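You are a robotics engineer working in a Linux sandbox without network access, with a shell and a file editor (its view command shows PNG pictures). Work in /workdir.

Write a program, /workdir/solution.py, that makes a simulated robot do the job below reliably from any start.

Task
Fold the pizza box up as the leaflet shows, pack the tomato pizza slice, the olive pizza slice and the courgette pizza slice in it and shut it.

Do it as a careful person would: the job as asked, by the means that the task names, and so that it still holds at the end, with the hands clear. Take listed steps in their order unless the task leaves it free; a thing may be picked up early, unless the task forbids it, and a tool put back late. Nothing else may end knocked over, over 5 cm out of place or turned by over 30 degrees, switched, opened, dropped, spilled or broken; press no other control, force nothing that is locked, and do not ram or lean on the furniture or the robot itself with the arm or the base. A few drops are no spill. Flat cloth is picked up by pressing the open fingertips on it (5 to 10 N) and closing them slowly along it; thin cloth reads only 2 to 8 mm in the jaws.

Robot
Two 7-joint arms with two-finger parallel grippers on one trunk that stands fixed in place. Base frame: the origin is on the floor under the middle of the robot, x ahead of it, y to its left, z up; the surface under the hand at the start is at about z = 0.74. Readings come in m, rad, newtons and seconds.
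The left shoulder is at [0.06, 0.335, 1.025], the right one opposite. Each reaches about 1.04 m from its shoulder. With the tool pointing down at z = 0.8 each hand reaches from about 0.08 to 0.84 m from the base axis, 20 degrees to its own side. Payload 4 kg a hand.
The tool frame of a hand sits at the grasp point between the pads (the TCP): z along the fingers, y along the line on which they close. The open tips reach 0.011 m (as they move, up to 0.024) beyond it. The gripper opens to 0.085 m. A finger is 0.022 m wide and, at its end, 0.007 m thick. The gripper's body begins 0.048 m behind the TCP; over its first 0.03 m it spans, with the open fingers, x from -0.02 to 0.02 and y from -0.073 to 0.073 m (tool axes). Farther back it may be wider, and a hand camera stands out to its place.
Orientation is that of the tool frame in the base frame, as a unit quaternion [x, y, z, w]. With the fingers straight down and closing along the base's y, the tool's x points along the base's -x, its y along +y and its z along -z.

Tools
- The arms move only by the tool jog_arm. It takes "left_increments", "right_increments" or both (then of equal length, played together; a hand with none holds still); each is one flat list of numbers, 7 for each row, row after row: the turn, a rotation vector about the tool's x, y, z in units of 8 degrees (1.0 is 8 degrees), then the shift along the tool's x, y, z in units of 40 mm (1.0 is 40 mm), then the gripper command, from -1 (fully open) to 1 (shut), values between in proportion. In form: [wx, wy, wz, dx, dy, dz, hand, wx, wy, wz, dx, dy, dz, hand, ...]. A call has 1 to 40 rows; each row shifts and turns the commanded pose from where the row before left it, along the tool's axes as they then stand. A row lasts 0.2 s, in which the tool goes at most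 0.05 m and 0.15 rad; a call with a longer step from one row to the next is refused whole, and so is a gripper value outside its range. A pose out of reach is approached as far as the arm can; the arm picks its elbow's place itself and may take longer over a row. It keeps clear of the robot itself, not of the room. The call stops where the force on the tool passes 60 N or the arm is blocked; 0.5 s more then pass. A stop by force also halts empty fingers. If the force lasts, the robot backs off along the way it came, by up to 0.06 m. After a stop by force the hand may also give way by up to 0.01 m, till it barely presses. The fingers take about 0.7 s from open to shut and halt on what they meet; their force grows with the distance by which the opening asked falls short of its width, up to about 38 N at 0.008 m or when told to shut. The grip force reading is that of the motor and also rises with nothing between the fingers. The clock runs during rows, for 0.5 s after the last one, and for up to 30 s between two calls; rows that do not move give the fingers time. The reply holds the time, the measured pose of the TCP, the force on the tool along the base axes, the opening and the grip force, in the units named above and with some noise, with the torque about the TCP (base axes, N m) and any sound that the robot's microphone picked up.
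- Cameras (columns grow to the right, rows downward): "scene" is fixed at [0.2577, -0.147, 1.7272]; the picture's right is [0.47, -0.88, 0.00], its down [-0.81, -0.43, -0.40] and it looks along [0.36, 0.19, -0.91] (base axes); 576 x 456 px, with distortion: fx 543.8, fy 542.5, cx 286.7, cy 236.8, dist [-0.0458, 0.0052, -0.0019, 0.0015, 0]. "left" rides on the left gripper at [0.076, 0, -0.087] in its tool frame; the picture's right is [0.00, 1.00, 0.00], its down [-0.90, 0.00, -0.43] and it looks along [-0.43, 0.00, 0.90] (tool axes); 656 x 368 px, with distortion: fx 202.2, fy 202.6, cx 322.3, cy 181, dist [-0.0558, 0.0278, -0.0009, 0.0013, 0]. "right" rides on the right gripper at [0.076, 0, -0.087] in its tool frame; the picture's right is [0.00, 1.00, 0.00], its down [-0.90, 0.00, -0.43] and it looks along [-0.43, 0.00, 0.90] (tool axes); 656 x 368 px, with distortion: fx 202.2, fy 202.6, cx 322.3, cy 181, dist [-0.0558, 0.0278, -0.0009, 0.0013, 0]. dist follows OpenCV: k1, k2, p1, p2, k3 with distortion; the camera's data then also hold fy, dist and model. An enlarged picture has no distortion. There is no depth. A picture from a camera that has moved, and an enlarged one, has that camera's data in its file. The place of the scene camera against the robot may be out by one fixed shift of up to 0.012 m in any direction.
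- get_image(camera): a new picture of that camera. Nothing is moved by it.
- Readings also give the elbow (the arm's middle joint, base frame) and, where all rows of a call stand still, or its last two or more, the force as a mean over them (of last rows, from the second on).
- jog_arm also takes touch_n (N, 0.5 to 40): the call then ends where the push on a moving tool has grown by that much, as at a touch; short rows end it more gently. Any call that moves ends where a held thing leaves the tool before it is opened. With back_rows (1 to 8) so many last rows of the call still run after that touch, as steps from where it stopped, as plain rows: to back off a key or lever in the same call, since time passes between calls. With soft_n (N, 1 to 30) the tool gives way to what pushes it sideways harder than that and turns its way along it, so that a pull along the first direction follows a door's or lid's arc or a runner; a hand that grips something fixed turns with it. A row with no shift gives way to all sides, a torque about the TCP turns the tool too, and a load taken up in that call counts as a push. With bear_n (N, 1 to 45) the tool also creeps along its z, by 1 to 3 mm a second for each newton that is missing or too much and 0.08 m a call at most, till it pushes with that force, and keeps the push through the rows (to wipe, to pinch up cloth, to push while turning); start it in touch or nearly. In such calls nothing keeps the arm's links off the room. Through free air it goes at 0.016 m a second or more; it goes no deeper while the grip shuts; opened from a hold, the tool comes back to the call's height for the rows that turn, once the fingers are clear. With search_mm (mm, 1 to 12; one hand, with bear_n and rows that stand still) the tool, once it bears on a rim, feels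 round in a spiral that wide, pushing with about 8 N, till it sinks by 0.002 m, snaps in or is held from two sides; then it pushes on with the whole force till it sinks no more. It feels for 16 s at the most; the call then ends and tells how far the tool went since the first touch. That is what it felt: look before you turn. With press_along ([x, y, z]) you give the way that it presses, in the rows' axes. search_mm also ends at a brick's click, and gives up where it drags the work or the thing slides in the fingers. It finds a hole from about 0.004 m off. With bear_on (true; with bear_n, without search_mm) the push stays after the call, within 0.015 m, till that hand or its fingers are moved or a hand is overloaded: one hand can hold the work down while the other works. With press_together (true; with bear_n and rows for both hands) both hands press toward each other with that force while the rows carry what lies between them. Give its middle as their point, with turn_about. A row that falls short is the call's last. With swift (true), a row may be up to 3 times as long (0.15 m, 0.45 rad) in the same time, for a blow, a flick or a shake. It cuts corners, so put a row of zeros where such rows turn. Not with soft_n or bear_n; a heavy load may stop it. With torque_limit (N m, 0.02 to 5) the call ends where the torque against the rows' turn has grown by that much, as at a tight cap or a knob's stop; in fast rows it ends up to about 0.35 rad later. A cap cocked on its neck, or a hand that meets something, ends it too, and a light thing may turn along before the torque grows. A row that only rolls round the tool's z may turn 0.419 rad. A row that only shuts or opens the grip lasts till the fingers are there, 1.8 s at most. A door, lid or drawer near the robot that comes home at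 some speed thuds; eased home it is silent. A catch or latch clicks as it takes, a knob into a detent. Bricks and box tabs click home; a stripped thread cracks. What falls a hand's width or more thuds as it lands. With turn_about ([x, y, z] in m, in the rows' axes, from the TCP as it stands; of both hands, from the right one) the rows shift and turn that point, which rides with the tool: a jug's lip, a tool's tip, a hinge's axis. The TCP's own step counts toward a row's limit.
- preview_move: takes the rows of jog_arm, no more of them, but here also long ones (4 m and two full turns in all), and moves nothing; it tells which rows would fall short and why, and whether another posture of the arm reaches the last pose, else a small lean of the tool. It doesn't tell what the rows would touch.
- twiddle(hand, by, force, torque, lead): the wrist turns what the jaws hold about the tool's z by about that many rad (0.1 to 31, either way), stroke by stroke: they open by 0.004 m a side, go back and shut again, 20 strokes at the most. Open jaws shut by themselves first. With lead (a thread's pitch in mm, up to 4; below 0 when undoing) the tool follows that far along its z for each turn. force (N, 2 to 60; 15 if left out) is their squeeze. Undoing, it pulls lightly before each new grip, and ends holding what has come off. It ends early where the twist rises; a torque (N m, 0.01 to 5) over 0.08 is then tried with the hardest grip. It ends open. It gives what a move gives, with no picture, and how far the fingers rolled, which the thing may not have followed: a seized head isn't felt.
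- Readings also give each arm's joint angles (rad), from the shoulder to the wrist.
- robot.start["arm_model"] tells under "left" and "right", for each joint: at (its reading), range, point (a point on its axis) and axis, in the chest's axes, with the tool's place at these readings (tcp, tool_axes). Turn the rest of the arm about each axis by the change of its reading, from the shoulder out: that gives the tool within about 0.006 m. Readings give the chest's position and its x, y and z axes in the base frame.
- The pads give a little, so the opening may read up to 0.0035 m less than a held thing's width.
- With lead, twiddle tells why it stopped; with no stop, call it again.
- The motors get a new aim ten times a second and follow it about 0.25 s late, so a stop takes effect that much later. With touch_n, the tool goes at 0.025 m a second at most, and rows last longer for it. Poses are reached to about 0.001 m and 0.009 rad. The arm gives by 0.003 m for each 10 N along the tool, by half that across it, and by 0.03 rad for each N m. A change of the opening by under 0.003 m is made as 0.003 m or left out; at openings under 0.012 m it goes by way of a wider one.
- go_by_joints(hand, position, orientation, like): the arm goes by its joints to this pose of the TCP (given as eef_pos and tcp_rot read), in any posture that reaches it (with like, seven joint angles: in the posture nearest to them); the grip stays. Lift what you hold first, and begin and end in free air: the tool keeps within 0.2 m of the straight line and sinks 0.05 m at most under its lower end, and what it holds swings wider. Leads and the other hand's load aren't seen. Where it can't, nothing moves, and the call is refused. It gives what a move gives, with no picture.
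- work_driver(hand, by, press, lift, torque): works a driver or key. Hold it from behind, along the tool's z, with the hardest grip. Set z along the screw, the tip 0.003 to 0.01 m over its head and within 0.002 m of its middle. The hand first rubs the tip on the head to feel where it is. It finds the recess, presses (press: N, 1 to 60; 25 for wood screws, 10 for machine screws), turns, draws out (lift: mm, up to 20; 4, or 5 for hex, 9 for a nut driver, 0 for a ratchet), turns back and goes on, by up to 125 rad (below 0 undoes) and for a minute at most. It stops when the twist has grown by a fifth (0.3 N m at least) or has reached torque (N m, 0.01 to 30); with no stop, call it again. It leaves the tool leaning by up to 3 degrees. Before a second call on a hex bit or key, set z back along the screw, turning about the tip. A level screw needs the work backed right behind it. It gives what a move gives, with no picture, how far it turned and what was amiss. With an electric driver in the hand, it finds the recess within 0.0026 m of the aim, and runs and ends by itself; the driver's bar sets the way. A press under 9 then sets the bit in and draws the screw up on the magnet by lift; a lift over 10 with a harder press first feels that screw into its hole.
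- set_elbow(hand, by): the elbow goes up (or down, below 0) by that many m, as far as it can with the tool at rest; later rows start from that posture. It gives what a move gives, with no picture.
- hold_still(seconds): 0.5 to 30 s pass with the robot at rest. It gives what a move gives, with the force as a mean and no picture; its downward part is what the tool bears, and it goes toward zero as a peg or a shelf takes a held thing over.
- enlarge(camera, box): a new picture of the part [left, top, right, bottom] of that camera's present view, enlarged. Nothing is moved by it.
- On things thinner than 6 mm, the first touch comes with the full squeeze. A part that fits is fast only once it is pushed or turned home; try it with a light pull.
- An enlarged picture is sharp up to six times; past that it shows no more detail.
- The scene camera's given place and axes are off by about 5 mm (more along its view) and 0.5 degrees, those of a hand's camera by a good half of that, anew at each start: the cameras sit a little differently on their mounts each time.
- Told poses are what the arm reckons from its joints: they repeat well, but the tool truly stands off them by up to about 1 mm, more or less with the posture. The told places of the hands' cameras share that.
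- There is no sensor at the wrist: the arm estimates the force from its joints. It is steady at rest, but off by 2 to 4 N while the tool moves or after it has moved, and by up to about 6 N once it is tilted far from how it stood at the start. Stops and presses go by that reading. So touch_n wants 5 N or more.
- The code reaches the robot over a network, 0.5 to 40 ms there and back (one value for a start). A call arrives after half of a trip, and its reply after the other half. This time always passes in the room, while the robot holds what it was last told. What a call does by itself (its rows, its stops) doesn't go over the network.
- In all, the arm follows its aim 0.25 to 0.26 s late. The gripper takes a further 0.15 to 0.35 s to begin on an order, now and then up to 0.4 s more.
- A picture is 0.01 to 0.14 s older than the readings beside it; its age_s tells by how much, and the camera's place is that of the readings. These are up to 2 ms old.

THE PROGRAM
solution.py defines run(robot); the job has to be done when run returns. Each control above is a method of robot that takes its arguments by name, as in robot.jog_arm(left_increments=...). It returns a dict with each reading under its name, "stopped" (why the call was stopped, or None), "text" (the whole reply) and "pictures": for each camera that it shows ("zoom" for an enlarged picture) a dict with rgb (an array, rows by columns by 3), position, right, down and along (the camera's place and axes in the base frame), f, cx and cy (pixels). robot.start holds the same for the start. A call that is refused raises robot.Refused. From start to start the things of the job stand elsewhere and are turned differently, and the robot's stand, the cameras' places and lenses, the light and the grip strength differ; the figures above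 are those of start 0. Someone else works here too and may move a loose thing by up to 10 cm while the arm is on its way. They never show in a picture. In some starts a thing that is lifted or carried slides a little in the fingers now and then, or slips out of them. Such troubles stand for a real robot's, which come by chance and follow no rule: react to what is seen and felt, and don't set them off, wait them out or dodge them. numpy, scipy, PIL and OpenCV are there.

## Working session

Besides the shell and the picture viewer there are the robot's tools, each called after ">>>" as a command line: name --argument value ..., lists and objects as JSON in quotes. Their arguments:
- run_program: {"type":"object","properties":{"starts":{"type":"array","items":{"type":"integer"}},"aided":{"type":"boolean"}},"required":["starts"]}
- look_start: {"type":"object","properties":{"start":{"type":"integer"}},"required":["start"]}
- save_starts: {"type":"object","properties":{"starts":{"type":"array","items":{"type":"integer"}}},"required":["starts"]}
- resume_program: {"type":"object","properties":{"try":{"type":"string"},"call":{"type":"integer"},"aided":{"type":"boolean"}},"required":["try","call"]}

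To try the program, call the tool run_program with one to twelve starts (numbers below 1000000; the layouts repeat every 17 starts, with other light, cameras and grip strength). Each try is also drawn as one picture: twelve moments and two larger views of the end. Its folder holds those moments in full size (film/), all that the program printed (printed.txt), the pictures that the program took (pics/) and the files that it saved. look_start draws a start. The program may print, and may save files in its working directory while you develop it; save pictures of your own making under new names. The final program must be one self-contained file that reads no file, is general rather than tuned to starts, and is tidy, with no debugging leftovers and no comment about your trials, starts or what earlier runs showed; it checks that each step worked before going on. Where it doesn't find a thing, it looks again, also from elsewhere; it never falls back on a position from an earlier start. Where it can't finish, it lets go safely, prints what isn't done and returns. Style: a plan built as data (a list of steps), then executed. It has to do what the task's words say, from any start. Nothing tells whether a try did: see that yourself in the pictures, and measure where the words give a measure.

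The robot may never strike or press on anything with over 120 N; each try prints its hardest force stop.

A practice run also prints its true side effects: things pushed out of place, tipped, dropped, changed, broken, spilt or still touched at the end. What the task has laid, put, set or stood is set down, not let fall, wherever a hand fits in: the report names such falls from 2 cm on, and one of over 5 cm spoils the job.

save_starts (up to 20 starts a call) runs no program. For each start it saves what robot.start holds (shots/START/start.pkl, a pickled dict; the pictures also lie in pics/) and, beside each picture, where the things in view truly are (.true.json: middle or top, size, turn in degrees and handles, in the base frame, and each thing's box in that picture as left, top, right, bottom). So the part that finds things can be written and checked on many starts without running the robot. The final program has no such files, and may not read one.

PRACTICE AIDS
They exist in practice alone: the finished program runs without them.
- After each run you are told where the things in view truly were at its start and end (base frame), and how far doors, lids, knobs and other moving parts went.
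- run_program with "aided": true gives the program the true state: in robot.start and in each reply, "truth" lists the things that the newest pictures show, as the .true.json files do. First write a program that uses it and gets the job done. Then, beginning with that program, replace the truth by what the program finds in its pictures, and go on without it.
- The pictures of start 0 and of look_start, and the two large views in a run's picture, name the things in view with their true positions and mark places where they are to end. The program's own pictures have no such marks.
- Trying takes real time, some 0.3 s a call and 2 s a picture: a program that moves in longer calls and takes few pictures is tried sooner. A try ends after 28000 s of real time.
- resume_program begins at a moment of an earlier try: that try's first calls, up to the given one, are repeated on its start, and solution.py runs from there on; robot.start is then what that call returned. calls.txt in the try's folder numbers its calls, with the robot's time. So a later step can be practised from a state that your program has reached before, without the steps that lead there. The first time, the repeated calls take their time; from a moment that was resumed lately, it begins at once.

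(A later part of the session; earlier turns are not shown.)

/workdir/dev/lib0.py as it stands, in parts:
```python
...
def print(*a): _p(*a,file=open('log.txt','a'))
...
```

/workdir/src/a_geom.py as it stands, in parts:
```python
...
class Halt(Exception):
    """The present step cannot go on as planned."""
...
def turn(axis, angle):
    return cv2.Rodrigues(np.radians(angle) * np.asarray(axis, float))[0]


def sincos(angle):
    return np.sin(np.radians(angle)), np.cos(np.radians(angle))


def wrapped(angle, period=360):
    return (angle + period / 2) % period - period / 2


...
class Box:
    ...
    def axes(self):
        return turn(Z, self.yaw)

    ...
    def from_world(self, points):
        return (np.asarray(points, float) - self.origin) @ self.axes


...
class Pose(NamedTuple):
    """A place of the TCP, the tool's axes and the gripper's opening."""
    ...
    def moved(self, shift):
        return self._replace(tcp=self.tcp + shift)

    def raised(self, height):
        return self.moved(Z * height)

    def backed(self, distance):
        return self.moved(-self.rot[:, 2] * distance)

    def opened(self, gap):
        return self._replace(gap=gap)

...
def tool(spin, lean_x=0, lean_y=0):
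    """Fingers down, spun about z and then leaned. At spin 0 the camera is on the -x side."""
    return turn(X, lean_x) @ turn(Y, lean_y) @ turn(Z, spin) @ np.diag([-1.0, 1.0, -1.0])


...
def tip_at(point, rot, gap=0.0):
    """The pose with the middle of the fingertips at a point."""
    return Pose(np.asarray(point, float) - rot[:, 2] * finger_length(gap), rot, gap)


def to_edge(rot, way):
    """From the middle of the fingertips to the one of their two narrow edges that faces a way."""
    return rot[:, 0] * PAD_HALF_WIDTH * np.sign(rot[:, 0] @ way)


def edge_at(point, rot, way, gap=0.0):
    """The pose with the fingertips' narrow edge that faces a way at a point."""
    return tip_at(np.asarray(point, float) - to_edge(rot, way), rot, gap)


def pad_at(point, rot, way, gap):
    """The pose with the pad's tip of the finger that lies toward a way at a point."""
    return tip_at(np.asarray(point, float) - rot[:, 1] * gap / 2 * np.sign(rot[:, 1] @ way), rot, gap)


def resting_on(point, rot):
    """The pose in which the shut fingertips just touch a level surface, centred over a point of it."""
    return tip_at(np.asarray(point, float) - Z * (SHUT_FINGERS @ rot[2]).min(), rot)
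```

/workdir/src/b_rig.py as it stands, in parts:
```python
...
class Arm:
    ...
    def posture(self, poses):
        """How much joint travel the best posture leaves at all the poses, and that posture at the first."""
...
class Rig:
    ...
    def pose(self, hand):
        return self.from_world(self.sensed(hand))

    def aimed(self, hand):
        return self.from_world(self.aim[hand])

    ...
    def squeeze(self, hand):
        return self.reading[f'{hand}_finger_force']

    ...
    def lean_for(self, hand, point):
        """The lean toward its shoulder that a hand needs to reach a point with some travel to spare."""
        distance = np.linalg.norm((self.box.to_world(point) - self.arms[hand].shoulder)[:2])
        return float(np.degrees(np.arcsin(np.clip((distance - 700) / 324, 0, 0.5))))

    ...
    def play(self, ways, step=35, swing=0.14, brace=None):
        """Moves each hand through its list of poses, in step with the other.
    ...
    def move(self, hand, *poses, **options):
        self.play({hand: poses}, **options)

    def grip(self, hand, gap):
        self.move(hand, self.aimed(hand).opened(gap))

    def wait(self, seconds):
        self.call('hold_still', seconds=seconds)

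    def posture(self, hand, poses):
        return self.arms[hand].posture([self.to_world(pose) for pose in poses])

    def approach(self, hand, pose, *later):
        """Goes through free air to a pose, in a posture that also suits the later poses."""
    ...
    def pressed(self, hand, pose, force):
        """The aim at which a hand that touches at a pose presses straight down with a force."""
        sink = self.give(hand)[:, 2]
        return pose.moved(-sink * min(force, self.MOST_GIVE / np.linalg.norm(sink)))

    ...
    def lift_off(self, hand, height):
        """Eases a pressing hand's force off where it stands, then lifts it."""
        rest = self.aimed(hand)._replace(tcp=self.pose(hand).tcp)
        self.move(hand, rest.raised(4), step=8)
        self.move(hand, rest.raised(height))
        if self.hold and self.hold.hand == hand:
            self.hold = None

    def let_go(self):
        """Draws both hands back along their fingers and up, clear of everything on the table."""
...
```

```bash
cd /workdir; cat > src/d_steps.py <<'E'
# ---------------------------------------------------------------- ways of handling card

class Job:
    """The robot, what it knows, and how often it has tried the present step."""

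    def __init__(self, robot):
        self.box = Box()
        self.rig = Rig(robot, self.box)
        self.eyes = Eyes(robot, self.rig, self.box)
        self.attempt = 0

    def confirm_place(self):
        """Looks again on the way to the box, which someone may have moved."""
        before = self.box.origin.copy()
        self.eyes.look()
        if np.linalg.norm(self.box.origin - before) > 20:
            raise Halt('the box has been moved')


class Crease(NamedTuple):
    """A panel as a hand works on it: a point under its hinge, its way out, its length, the tool's axes."""
    foot: np.ndarray
    out: np.ndarray
    length: float
    rot: np.ndarray

    def beside(self, reach, height):
        """The fingers' leading edge so far out from the hinge and so high."""
        return edge_at(self.foot + self.out * reach + Z * height, self.rot, -self.out)

    def under(self, angle):
        """The fingers' flank bears the panel's edge at an angle."""
        sin, cos = sincos(angle)
        return self.beside(self.length * cos - 2, max(3, self.length * sin - 16))

    def against(self, angle):
        """The fingers' leading edge lies on the panel's outer face at an angle."""
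        sin, cos = sincos(angle)
        radius = self.length - 11
        return self.beside(radius * cos + CARD / 2 * sin, radius * sin + CARD / 2 * (1 - cos))

    def angle_at(self, pose):
        """The inverse of `against`."""
        edge = pose.tip + to_edge(pose.rot, -self.out) - self.foot
        return np.degrees(np.arctan2(edge[2] - CARD / 2, edge @ self.out) + CARD / 2 / (self.length - 11))


def stand_by(job, hand, pose, *later):
    """Takes a hand, off the box if it pins it, to where its work begins."""
    if job.rig.hold and job.rig.hold.hand == hand:
        job.rig.lift_off(hand, 100)
    job.rig.approach(hand, pose, *later)


def hold_down(job, hand, spot, rot, force):
    hold = job.rig.hold
    if hold and (hold.hand, hold.spot) == (hand, spot):
        return
    touch = resting_on(spot, rot)
    stand_by(job, hand, touch.raised(100), touch)
    job.confirm_place()
    job.rig.pin(hand, spot, rot, force)
    job.confirm_place()


def lift_edge(rig, hand, crease):
    """Raises a flat panel by friction on its edge, so far that its crease keeps it off the table.

    A fingertip cannot get below card that lies flat. So one finger of the open hand raises the edge
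    a little, and the hand then rocks over to the other finger, which by now reaches lower.
    """
    out, length, gap = crease.out, crease.length, 30
    across = np.cross(Z, out)

    def stance(reach, height, yaw, roll=0.0):
        rot = turn(out, roll) @ turn(Z, yaw) @ crease.rot
        side = rot[:, 1] * np.sign(rot[:, 1] @ across) * (gap / 2 + TIP_THICKNESS)
        point = crease.foot + out * (reach + abs(side @ out)) + Z * (height - side[2])
        return edge_at(point, rot, -out, gap)

    def pushing(angle, force, yaw=-5.0):
        sin, cos = sincos(angle)
        airborne = min(angle / 3, 1)
        load = force * (out * cos + Z * sin) + 3 * airborne * (out * sin - Z * cos) + 8 * (1 - airborne) * Z
        return stance(length * cos, length * sin, yaw, 0.7 * min(angle, 8)).moved(-give @ load)

    for force in (11, 14, 17):
        rig.move(hand, stance(length + 8, 70, 5), stance(length + 8, 8, 5))
        give, brace = rig.give(hand), out * (6 - force)
        rig.move(hand, stance(length + 8, -2, 5), pushing(0, force, 5), step=5, brace=brace)
        rig.move(hand, *[pushing(angle, force, 5) for angle in (0, 1, 2, 4, 6, 8)],
                 *[pushing(8, force, yaw) for yaw in (2.5, 0, -2.5, -5)],
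                 *[pushing(angle, force) for angle in (10, 12, 14, 16, 18, *range(20, 51, 3))], brace=brace * 0.8)
        lifted = np.linalg.norm(rig.lag(hand)) > 2.5
        rig.move(hand, pushing(37, force / 2), pushing(25, 0), crease.beside(length + 5, 12), step=6, brace=0 * Z)
        if lifted:
            return
    raise Halt('the edge slips off the fingers')


def fold_over(job, hand, name, crease, peak, dwell):
    """Folds a panel past its place, to `peak`, and holds it there, since card springs back."""
    rig, start = job.rig, job.box.angle[name]
    if start < 14:
        lift_edge(rig, hand, crease)
        start = 20
    else:
        rig.move(hand, crease.beside(crease.length + 6, 70))
    start = min(start, 70)
    aim = peak + 5
    rig.move(hand, crease.under(start).moved(crease.out * 10), *map(crease.under, arc(start, 80, 10)), step=8)
    rig.move(hand, *map(crease.against, arc(80, aim, 12)), step=12)
    short = peak - crease.angle_at(rig.pose(hand))
    if short > 1:
        aim += min(short * 1.2, 10)
        rig.move(hand, crease.against(aim), step=4)
    if dwell:
        rig.wait(dwell)
    rig.move(hand, *map(crease.against, arc(aim, 72, 12)), crease.beside(crease.length + 5, 24), step=12)
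    rig.move(hand, crease.beside(crease.length + 5, 100))


def flank_at(point, normal, rot, low, top):
    """The shut fingers, their lowest point at height `low`, touch an upright face that ends at `top`."""
    fingers = SHUT_FINGERS @ rot.T
    height = low - fingers[:, 2].min()
    within = fingers[fingers[:, 2] + height <= top]
    return tip_at(point + Z * height - normal * (within @ normal).min(), rot)


# ---------------------------------------------------------------- the steps

def survey(job):
    """Finds the blank and the free table round it, and learns how the hands' cameras sit."""
    job.eyes.find_blank()
    job.rig.approach('left', tip_at((-14, 80, 200), tool(180), FULL_GAP))
    job.rig.approach('right', tip_at((0, -170, 200), tool(0), FULL_GAP))
    job.eyes.note_views()
    job.rig.approach('left', tip_at((0, 220, 170), tool(270), FULL_GAP))
    job.rig.approach('right', tip_at((0, -60, 190), tool(270, 20), FULL_GAP))
    job.eyes.note_views()
    job.eyes.calibrate()


def slide_box(job):
    """Presses a fingertip of each hand on the card and slides it to where it is best worked on."""
    rig, box = job.rig, job.box
    touch = {'left': resting_on((0, 255, CARD), tool(270, -5)),
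             'right': resting_on((0, -163 if box.angle['front wall'] < 10 else 0, CARD), tool(270, 20))}
    for hand in HANDS:
        stand_by(job, hand, touch[hand].raised(110), touch[hand])
    job.confirm_place()
    origin, yaw = job.eyes.best_place()
    rig.play({hand: [pose.raised(12), pose.raised(1)] for hand, pose in touch.items()})
    press = {hand: rig.pressed(hand, pose, 9) for hand, pose in touch.items()}
    rig.play({hand: [pose] for hand, pose in press.items()}, step=3)

    def carried(pose, part):
        rot = turn(Z, wrapped(yaw - box.yaw) * part)
        return Pose(rot @ pose.tcp + box.from_world(origin) * part, rot @ pose.rot)

    parts = arc(0, 1, 1 / 14)[1:]
    rig.play({hand: [carried(pose, part) for part in parts] for hand, pose in press.items()}, step=15)
    box.origin, box.yaw = origin, yaw
    rig.play({hand: [pose.raised(8), pose.raised(130)] for hand, pose in touch.items()}, step=20)


BASE_BY_RIGHT = ('right', (0, -25, CARD), tool(270, 45), 22)
BASE_BY_LEFT = ('left', (0, 40, CARD), tool(90, -40), 24)
WALL_BY_RIGHT = ('right', (-91.5, -25, 53), tool(90, 38), 22)
OVER_BACK_WALL = tip_at((15, 130, 150), tool(0))
OVER_FRONT_WALL = tip_at((0, -170, 150), tool(0, 10))
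OVER_FLAP = tip_at((10, 340, 150), tool(0))


def fold_side(job, side):
    sx = SIDES[side]
    lean = job.rig.lean_for('left', (sx * 165, 5, 0))
    crease = Crease(np.array([sx * 91.5, 5, 0]), sx * X, 51.5, tool(0, 0, -lean))
    above = crease.beside(45, 110)
    stand_by(job, 'left', OVER_BACK_WALL, crease.beside(60, 0), crease.against(150))
    hold_down(job, *BASE_BY_RIGHT)
    job.rig.move('left', above.moved(Y * 100), above)
    fold_over(job, 'left', f'{side} side', crease, 154 + 5 * job.attempt, 7)
    job.rig.move('left', above.moved(Y * 100), OVER_BACK_WALL)


def take_stations(job, end, *later):
    """One hand pins the base and the other, which is returned with its pose, waits over one end."""
    hand, station, hold = (('left', OVER_BACK_WALL, BASE_BY_RIGHT) if end == 'back'
                           else ('right', OVER_FRONT_WALL, BASE_BY_LEFT))
    stand_by(job, hand, station, *later)
    hold_down(job, *hold)
    return hand, station


def front_corner_tool(side):
    return tool(0, 12, -22 if side == 'far' else 0)


def fold_ear(job, side, end):
    """Sweeps an ear round until it nearly lies on its side wall; it springs back to square."""
    sx, sy = SIDES[side], ENDS[end]
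    rot = tool(0) if end == 'back' else front_corner_tool(side)

    def against(angle, gap=0):
        sin, cos = sincos(angle)
        along, normal = np.array([-sx * sin, sy * cos, 0]), np.array([sx * cos, sy * sin, 0])
        point = np.array([sx * 91.5, sy * 78.2, 0]) + along * np.interp(angle, [100, 150], [36, 46])
        return flank_at(point + normal * (CARD / 2 + gap), normal, rot, np.interp(angle, [100, 150], [28, 12]), 51)

    start = min(job.box.angle[f'{side} {end} ear'] - 20, 60)
    start, peak = (-48 if start < 0 else start), 170 + 4 * job.attempt
    hand, station = take_stations(job, end, against(start, 6), against(peak))
    job.rig.move(hand, against(start, 6).raised(70), against(start, 6))
    job.rig.move(hand, *map(against, arc(start, 120, 15)), step=12)
    job.rig.move(hand, *map(against, (135, 150, 160, peak)), step=8)
    if job.attempt:
        job.rig.wait(3)
    job.rig.move(hand, *map(against, arc(160, 72, 15)), against(72, 4).raised(20), step=12)
    job.rig.move(hand, against(72, 4).raised(70), station)


def true_side(job, side):
    """Nudges a side wall upright, as its ears push it outward; friction in its crease keeps it there."""
    sx, rot = SIDES[side], front_corner_tool(side)
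    facing = sx * (1 if job.box.angle[f'{side} side'] < 90 else -1)
    depth = 2.5 + 1.5 * job.attempt if facing == sx else job.attempt

    def at(clearance):
        point = np.array([sx * 91.5 + facing * (CARD / 2 + clearance), -45, 0])
        return flank_at(point, facing * X, rot, 36, 52)

    hand, station = take_stations(job, 'front', at(15), at(0))
    job.rig.move(hand, at(15).raised(60), at(15))
    job.rig.move(hand, at(-depth), step=5)
    job.rig.move(hand, at(12), at(12).raised(20), step=10)
    job.rig.move(hand, at(12).raised(60), station)


def raise_front(job):
    """Lifts the end of the front strip and pushes the strip upright, which creases the front wall."""
    rig = job.rig
    inner = Crease(np.array([0, -132.6, 0]), -Y, 55.4, tool(270))
    strip = Crease(np.array([0, -81.5, 0]), -Y, 106.5, tool(270, 0, -15))
    station = inner.beside(70, 130)
    stand_by(job, 'right', station, inner.beside(64, 0), strip.beside(-8, 80))
    hold_down(job, *BASE_BY_LEFT)
    if job.box.angle['inner wall'] + job.box.angle['front wall'] < 10:
        lift_edge(rig, 'right', inner)
    else:
        rig.move('right', inner.beside(64, 20))
    rise = [strip.beside(chord * sincos(angle)[1], max(5, chord * sincos(angle)[0] - 16)) for angle, chord in
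            ((8, 104), (14, 102), (20, 101), (30, 100), (40, 99), (50, 98), (60, 97), (70, 96))]
    rig.move('right', strip.beside(112, 5), *rise, strip.beside(15, 80), strip.beside(-8, 80), step=6)
    rig.move('right', strip.beside(60, 70), strip.beside(105, 70), step=8)
    rig.move('right', station)


def lock_front(job):
    """Rolls the inner wall over the ears, and presses its tabs into their slots."""
    rig = job.rig

    def rolling(y, z, lean):
        return edge_at((-30, y, z + 1.8), tool(270, lean, -15), -Y)

    def roll(*path, **options):
        rig.move('right', *[rolling(*point) for point in path], swing=0.05, **options)

    ridge = resting_on((62, -77, 55), tool(180, 0, 4))
    pinch = tip_at((-30, -78.2, 9), tool(0, 0, -15), 40)
    stand_by(job, 'right', rolling(-200, 100, 20), rolling(-48, 71, 20), rolling(-80, 0, -2), pinch)
    hold_down(job, *BASE_BY_LEFT)
    roll((-195, 55, 20), (-150, 58, 20), (-125, 70, 20), (-95, 82, 20), (-70, 83, 20), (-57, 78, 20),
         (-48, 71, 20), step=8)
    roll((-52, 65, 20), (-53, 58, 20), (-53, 52, 20), (-55, 40, 20), (-58, 32, 20), step=4)
    roll((-63, 26, 10), (-69, 22, 0), (-73, 20, 0), (-79, 16, -2), step=4, brace=-7 * Y)
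    roll((-80, 0, -2), (-80, -11, -2), step=4)

    stand_by(job, 'left', ridge.moved((0, 80, 70)), ridge)
    rig.move('left', ridge.raised(35), ridge.raised(10))
    rig.move('left', rig.pressed('left', ridge, 32), step=3)
    roll((-72, 5, 0), (-50, 25, 0), step=6)
    rig.move('right', rolling(-50, 25, 0).backed(70), pinch.backed(90))
    rig.move('right', pinch, step=15)
    rig.grip('right', 0)
    clicks = rig.clicks
    for force in (40, 48, 55):
        rig.move('left', rig.pressed('left', ridge, 12), step=4)
        rig.move('left', rig.pressed('left', ridge.raised(-1), force), step=3)
        if rig.clicks >= clicks + 2:
            break
    rig.move('left', rig.pressed('left', ridge, 12), step=4)
    rig.grip('right', pinch.gap)
    rig.move('right', pinch.backed(90), OVER_FRONT_WALL)
    rig.lift_off('left', 70)
    rig.move('left', tip_at((0, 100, 160), tool(180)))


def hold_lid(job, side):
    x, heading, lean = (35, -25, 48) if side == 'near' else (-10, -35, 45)
    hold_down(job, 'right', (x, 215, CARD), turn(Z, heading) @ tool(270, lean), 24)


def fold_wing(job, side):
    sx = SIDES[side]
    spin = 0 if side == 'near' else 180
    lean = job.rig.lean_for('left', (sx * 150, 222, 0))
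    crease = Crease(np.array([sx * 87, 222, 0]), sx * X, 43.4, tool(spin, 0, -lean))
    above, station = crease.beside(40, 110), tip_at(OVER_FLAP.tip, tool(spin))
    stand_by(job, 'left', station, crease.beside(52, 0), crease.against(150))
    hold_lid(job, side)
    job.rig.move('left', above.moved(Y * 100), above)
    fold_over(job, 'left', f'{side} wing', crease, 157 + 5 * job.attempt, 7)
    job.rig.move('left', above.moved(Y * 100), station)


def fold_flap(job):
    """Folds the flap just past square. Left springy, it grips the front wall and keeps the lid shut."""
    crease = Crease(np.array([-10, 285.5, 0]), Y, 44, tool(270))
    stand_by(job, 'left', crease.beside(50, 130), crease.beside(52, 0), crease.against(110))
    hold_lid(job, 'far')
    fold_over(job, 'left', 'flap', crease, 106 + 10 * job.attempt, 0)
    job.rig.move('left', crease.beside(50, 150))


def behind_lid(x, y, z, lean):
    return edge_at((x, y, z), tool(270, -lean), -Y)


def on_lid(x, wall, lid, radius):
    """The left fingers touch the lid's outer face, at given angles of the back wall and the lid."""
    sin_wall, cos_wall = sincos(wall)
    sin, cos = sincos(wall + lid)
    return behind_lid(x, 81.5 + 51.1 * cos_wall + radius * cos + CARD / 2 * sin,
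                      CARD / 2 + 51.1 * sin_wall + radius * sin - CARD / 2 * cos, np.clip(120 - wall - lid, 15, 55))


BEHIND_LID = behind_lid(-55, 370, 130, 25)


def lift_lid(job):
    """Hooks the lid up by its slanting flap, so that the fingers can get under it."""
    sin, cos = sincos(job.box.angle['flap'])
    reach = 152.9 + (17.5 * cos + CARD / 2) / sin

    def hooked(angle):
        sin, cos = sincos(angle)
        return behind_lid(-55, 132.6 + reach * cos - 19 * sin, CARD / 2 + reach * sin + 19 * cos,
                          np.interp(angle, [0, 10], [42, 55]))

    peak = 55 + 6 * job.attempt
    stand_by(job, 'left', BEHIND_LID, hooked(0), hooked(peak))
    hold_down(job, *WALL_BY_RIGHT)
    job.rig.move('left', behind_lid(-55, 350, 45, 42), behind_lid(-55, 340, 18, 42), hooked(0).moved((0, 4, -2)),
                 *map(hooked, (2, 4, 6, 8, *arc(10, peak, 5))), step=15)
    job.rig.move('left', *map(hooked, arc(peak, 25, 10)), behind_lid(-55, 335, 80, 55), step=15)
    job.rig.move('left', BEHIND_LID)


def raise_back(job):
    """Pushes the lid close to its hinge, so that the back wall folds up against its ears."""
    rig = job.rig
    stand_by(job, 'left', BEHIND_LID, behind_lid(-55, 270, 24, 48), on_lid(-55, 0, 55, 48), on_lid(-55, 90, 32, 48))
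    hold_down(job, *WALL_BY_RIGHT)
    rig.move('left', behind_lid(-55, 340, 60, 45), behind_lid(-55, 325, 24, 48))
    rig.move('left', behind_lid(-55, 270, 24, 48), behind_lid(-55, 262, 45, 55),
             *[on_lid(-55, 0, lid, 135) for lid in (25, 30, 40, 50, 55)], on_lid(-55, 0, 55, 48), step=15)
    rig.move('left', *[on_lid(-55, wall, np.interp(wall, [0, 30], [55, 32]), 48)
                       for wall in (5, 10, 15, *arc(20, 90, 10))], step=12)
    rig.wait(7)
    rig.move('left', *[on_lid(-55, wall, lid, 48) for wall, lid in ((80, 30), (70, 25), (55, 20), (45, 15), (38, 10))],
             step=12)
    rig.move('left', rig.aimed('left').backed(130), BEHIND_LID)
    stand_by(job, 'right', OVER_BOX)


SLICE_GRIP = 35
SLICE_LEAN = 10
OVER_BOX = tip_at((0, -60, 150), tool(270, SLICE_LEAN), 60)


def pack_slice(job, kind, x):
    """Takes a slice by its upper edges, as the fingers must stay clear of its neighbours, and sets it in."""
    rig, rot = job.rig, tool(270, SLICE_LEAN)

    def holding(point, height, heading=0.0, gap=SLICE_GRIP):
        """The pose that has the slice's underside at a height."""
        return tip_at((*point[:2], height + 11), turn(Z, heading) @ rot, SLICE_GRIP).opened(gap)

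    def choose(piece):
        centre, heading = job.box.from_world(piece.centre), wrapped(piece.yaw - job.box.yaw - 90, 180)
        options = [heading, heading - np.sign(heading) * 180]
        scores = [rig.posture('right', [holding(centre, 90, way), holding(centre, 10, way),
                                        holding(centre, 40, way / 2), holding((x, 2), 70)])[0] - abs(way) / 900
                  for way in options]
        return centre, options[int(np.argmax(scores))]

    centre, heading = choose(job.eyes.find_slice(kind))
    for _ in range(4):
        stand_by(job, 'right', holding(centre, 110, heading, 60), holding(centre, 10, heading),
                 holding(centre, 40, heading / 2), holding((x, 2), 70))
        before = centre
        centre, heading = choose(job.eyes.find_slice(kind))
        if np.linalg.norm(centre - before) < 20:
            break
    floor = centre[2] - SLICE[2] / 2
    rig.move('right', holding(centre, floor + 40, heading, 60))
    rig.move('right', holding(centre, floor, heading, 60), step=15)
    rig.grip('right', 46)
    rig.grip('right', SLICE_GRIP)
    rig.move('right', holding(centre, max(floor, 12) + 28, heading), step=10)
    if rig.squeeze('right') < 1:
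        raise Halt(f'the {kind} slice is not in the hand')
    rig.move('right', holding((x, -160), 42), holding((x, -150), 68), holding((x, 2), 68), step=20, swing=0.1)
    rig.move('right', holding((x, 2), 20), holding((x, 2), CARD + 0.5), step=10)
    rig.grip('right', 44)
    rig.move('right', holding((x, 2), 60, gap=44), step=15)
    rig.move('right', OVER_BOX)


def make_room(job):
    """Opens the fingers between the two outer slices, which pushes them apart for the third."""
    between = tip_at((0, 2, 15), tool(270, SLICE_LEAN), 14)
    stand_by(job, 'right', OVER_BOX.opened(between.gap), between)
    job.rig.move('right', between.raised(60))
    job.rig.move('right', between, step=15)
    job.rig.grip('right', 40)
    job.rig.grip('right', 32)
    job.rig.move('right', between.opened(32).raised(60), OVER_BOX)


def shut_lid(job):
    """The left hand brings the lid down while the right one tucks its flap in behind the front wall."""
    rig, angle = job.rig, job.box.angle

    def backstop(y, z, gap=FULL_GAP):
        return edge_at((0, y, z), tool(90, 35), Y, gap)

    def on_flap(lid, flap, radius=31):
        sin_lid, cos_lid = sincos(90 + lid)
        sin, cos = sincos(90 + lid + flap)
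        return edge_at((0, 81.5 + 152.9 * cos_lid + radius * cos + CARD / 2 * sin,
                        52.6 + 152.9 * sin_lid + radius * sin - CARD / 2 * cos),
                       tool(90, np.interp(flap, [45, 100], [30, 15])), Y)

    def astride(lid):
        """One finger of the open hand lies behind the back wall and the other on the lid."""
        sin, cos = sincos(lid)
        lean = np.degrees(np.arccos((2 * cos - 10.6 * sin - CARD / 2) / FULL_GAP)) - lid
        return pad_at((0, 83.5, 42), tool(180, -lean), Y, FULL_GAP)

    def finger_on_lid(rot, gap):
        sin, cos = sincos(64)
        return pad_at((0, 81.5 - 62 * sin + CARD / 2 * cos, 52.6 + 62 * cos + CARD / 2 * sin), rot, -Y, gap)

    wall, lid = angle['back wall'], angle['lid']
    first = on_lid(0, wall, lid, 25)
    stand_by(job, 'right', backstop(-140, 120), backstop(-83, 25), on_flap(66, 60), on_flap(76, 104))
    stand_by(job, 'left', first.backed(170), first, on_lid(0, 90, 68, 55), astride(65), astride(92))
    job.confirm_place()
    rig.play({'right': [backstop(-105, 25), backstop(-83, 25)], 'left': [first.backed(60), first.backed(12)]}, step=20)
    rig.move('left', *[on_lid(0, wall + (90 - wall) * part, lid + (max(lid, 32) - lid) * part, 25)
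                       for part in arc(0, 1, 0.2)],
             *[on_lid(0, 90, next_lid, 55) for next_lid in arc(min(max(lid, 35), 68), 68, 8)], step=12)
    rig.move('left', finger_on_lid(tool(270, -25), 0), finger_on_lid(astride(65).rot, 0))
    rig.move('left', *[finger_on_lid(astride(65).rot, gap) for gap in (*arc(5, FULL_GAP, 5), FULL_GAP, FULL_GAP)])
    rig.move('left', astride(65), step=5)

    rig.move('right', backstop(-150, 30), backstop(-160, 125, 0), on_flap(64, angle['flap'] - 28, 36), step=20)
    rig.move('right', on_flap(64, angle['flap'] - 8), on_flap(65, angle['flap'] + 2),
             *[on_flap(66, flap) for flap in arc(angle['flap'] + 9, 104, 10)], step=6)
    down = arc(68, 76, 2)
    rig.play({'right': [on_flap(lid, 104) for lid in down], 'left': list(map(astride, down))}, step=12)
    rig.move('left', astride(80), step=3, swing=0.03)
    rig.move('right', on_flap(76, 102).moved((0, -35, 3)), step=5)
    rig.move('left', *map(astride, (84, 88, 91, 93)), step=4, swing=0.03)
    rig.wait(7)
    rig.move('left', astride(92).moved((0, 8, 15)), step=4)
    rig.play({'left': [astride(92).moved((0, 60, 130))], 'right': [backstop(-170, 150, 0)]})


# ---------------------------------------------------------------- the plan

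class Step(NamedTuple):
    """An action, the check that it has worked, and a looser check with which the job can still go on."""
    name: str
    action: Callable
    arguments: tuple
    done: Callable
    passable: Callable = None


def folded(panel, low, high=180):
    return lambda job: low <= job.box.angle[panel] <= high


def packed(kind):
    return lambda job: job.eyes.in_box(kind)


def calibrated(job):
    return job.eyes.calibrated


def well_placed(job):
    origin, yaw = job.eyes.best_place()
    return np.linalg.norm(origin - job.box.origin) < 12 and abs(wrapped(yaw - job.box.yaw)) < 3


def lid_clear(job):
    return job.box.angle['lid'] + job.box.angle['back wall'] >= 11


def lid_shut(job):
    return job.box.angle['lid'] + job.box.angle['back wall'] >= 175


def room_made(job):
    return job.eyes.room_between() >= 60


def always(job):
    return True


PLAN = [
    Step('find the blank', survey, (), calibrated),
    Step('slide the blank within easy reach', slide_box, (), well_placed, always),
    *[Step(f'fold the {side} side up', fold_side, (side,), folded(f'{side} side', 87), folded(f'{side} side', 80))
      for side in SIDES],
    *[Step(f'fold the {side} {end} ear in', fold_ear, (side, end), folded(f'{side} {end} ear', 80),
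           folded(f'{side} {end} ear', 65))
      for side, end in (('far', 'back'), ('near', 'back'), ('near', 'front'), ('far', 'front'))],
    *[Step(f'set the {side} side upright', true_side, (side,), folded(f'{side} side', 88, 92), always)
      for side in SIDES],
    Step('fold the front wall up', raise_front, (), folded('front wall', 22)),
    Step('roll the inner wall over and lock it', lock_front, (), folded('front wall', 82)),
    Step('slide the lid within easy reach', slide_box, (), well_placed, always),
    *[Step(f'fold the {side} wing up', fold_wing, (side,), folded(f'{side} wing', 89), folded(f'{side} wing', 82))
      for side in SIDES],
    Step('fold the flap up', fold_flap, (), folded('flap', 42)),
    Step('lift the lid off the table', lift_lid, (), lid_clear),
    Step('fold the back wall up', raise_back, (), folded('back wall', 28)),
    Step('pack the tomato slice', pack_slice, ('tomato', 46), packed('tomato')),
    Step('pack the olive slice', pack_slice, ('olive', -46), packed('olive')),
    Step('make room for the third slice', make_room, (), room_made, always),
    Step('pack the courgette slice', pack_slice, ('courgette', 0), packed('courgette')),
    Step('shut the lid', shut_lid, (), lid_shut),
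]
TRIES = 3
HALTS = 4


def perform(job, step):
    """Acts and looks until the step's check holds. Tells whether the job can go on."""
    job.attempt = halts = 0
    while not step.done(job):
        if job.attempt == TRIES or halts == HALTS:
            return bool(step.passable and step.passable(job))
        try:
            step.action(job, *step.arguments)
            job.attempt += 1
            job.eyes.look()
        except Halt as halt:
            print(f'{step.name}: {halt}')
            halts += 1
            job.rig.let_go()
            job.eyes.look()
    return True


def run(robot):
    job = Job(robot)
    for index, step in enumerate(PLAN):
        if not perform(job, step):
            print('Not done:', '; '.join(left.name for left in PLAN[index:]))
            break
    job.rig.let_go()
E
```

```text
(no output)
```

```bash
cd /workdir; ls; ls src dev; wc -l src/*
```

```text
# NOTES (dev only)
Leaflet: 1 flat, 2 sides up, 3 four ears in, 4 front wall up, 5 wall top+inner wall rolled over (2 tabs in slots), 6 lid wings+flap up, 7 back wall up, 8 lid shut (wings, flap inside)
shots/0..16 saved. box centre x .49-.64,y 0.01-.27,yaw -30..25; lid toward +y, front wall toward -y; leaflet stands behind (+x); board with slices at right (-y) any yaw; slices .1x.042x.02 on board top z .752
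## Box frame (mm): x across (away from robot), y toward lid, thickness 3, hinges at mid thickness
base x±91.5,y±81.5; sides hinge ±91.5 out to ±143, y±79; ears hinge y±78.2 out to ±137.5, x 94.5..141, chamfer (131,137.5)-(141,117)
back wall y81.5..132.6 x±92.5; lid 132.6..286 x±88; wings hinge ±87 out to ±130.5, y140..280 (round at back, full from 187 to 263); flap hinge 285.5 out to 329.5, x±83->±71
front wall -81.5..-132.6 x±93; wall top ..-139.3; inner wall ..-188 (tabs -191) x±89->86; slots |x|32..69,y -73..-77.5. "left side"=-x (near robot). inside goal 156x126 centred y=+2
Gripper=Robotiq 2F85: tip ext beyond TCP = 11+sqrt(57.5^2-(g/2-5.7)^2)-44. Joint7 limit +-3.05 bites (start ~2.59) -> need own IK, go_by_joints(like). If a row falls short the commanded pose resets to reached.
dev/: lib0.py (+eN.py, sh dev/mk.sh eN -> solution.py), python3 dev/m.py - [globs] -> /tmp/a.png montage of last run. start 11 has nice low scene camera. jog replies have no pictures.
dev/kin.py FK accurate to 0.5mm. Reach pointing down ~730mm from shoulder (60,+-335). Measured TCP includes deflection (contact = pose error; ~2.5N/mm along tool, 1.5 across). closed tip touches table at TCP z=764.0
sh dev/lg.sh prints log.txt of last run (print is redirected). Lifting a flat panel by friction on its edge with 3N fails (only 1.5deg).
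dev
pics
runs
shots
solution.py
src
start0
dev:
e1.py
e10.py
e11.py
e12.py
e13.py
e14.py
e15.py
e16.py
e17.py
e18.py
e19.py
e2.py
e20.py
e21.py
e22.py
e23.py
e24.py
e25.py
e26.py
e27.py
e28.py
e29.py
e3.py
e30.py
e31.py
e32.py
e33.py
e34.py
e35.py
e4.py
e5.py
e6.py
e7.py
e8.py
e9.py
kin.py
l.py
lg.sh
lib0.py
m.py
mk.sh
ortho.py
ortho_raw.png
prim.py

src:
a_geom.py
b_rig.py
d_steps.py
  170 src/a_geom.py
  256 src/b_rig.py
  579 src/d_steps.py
 1005 total
```

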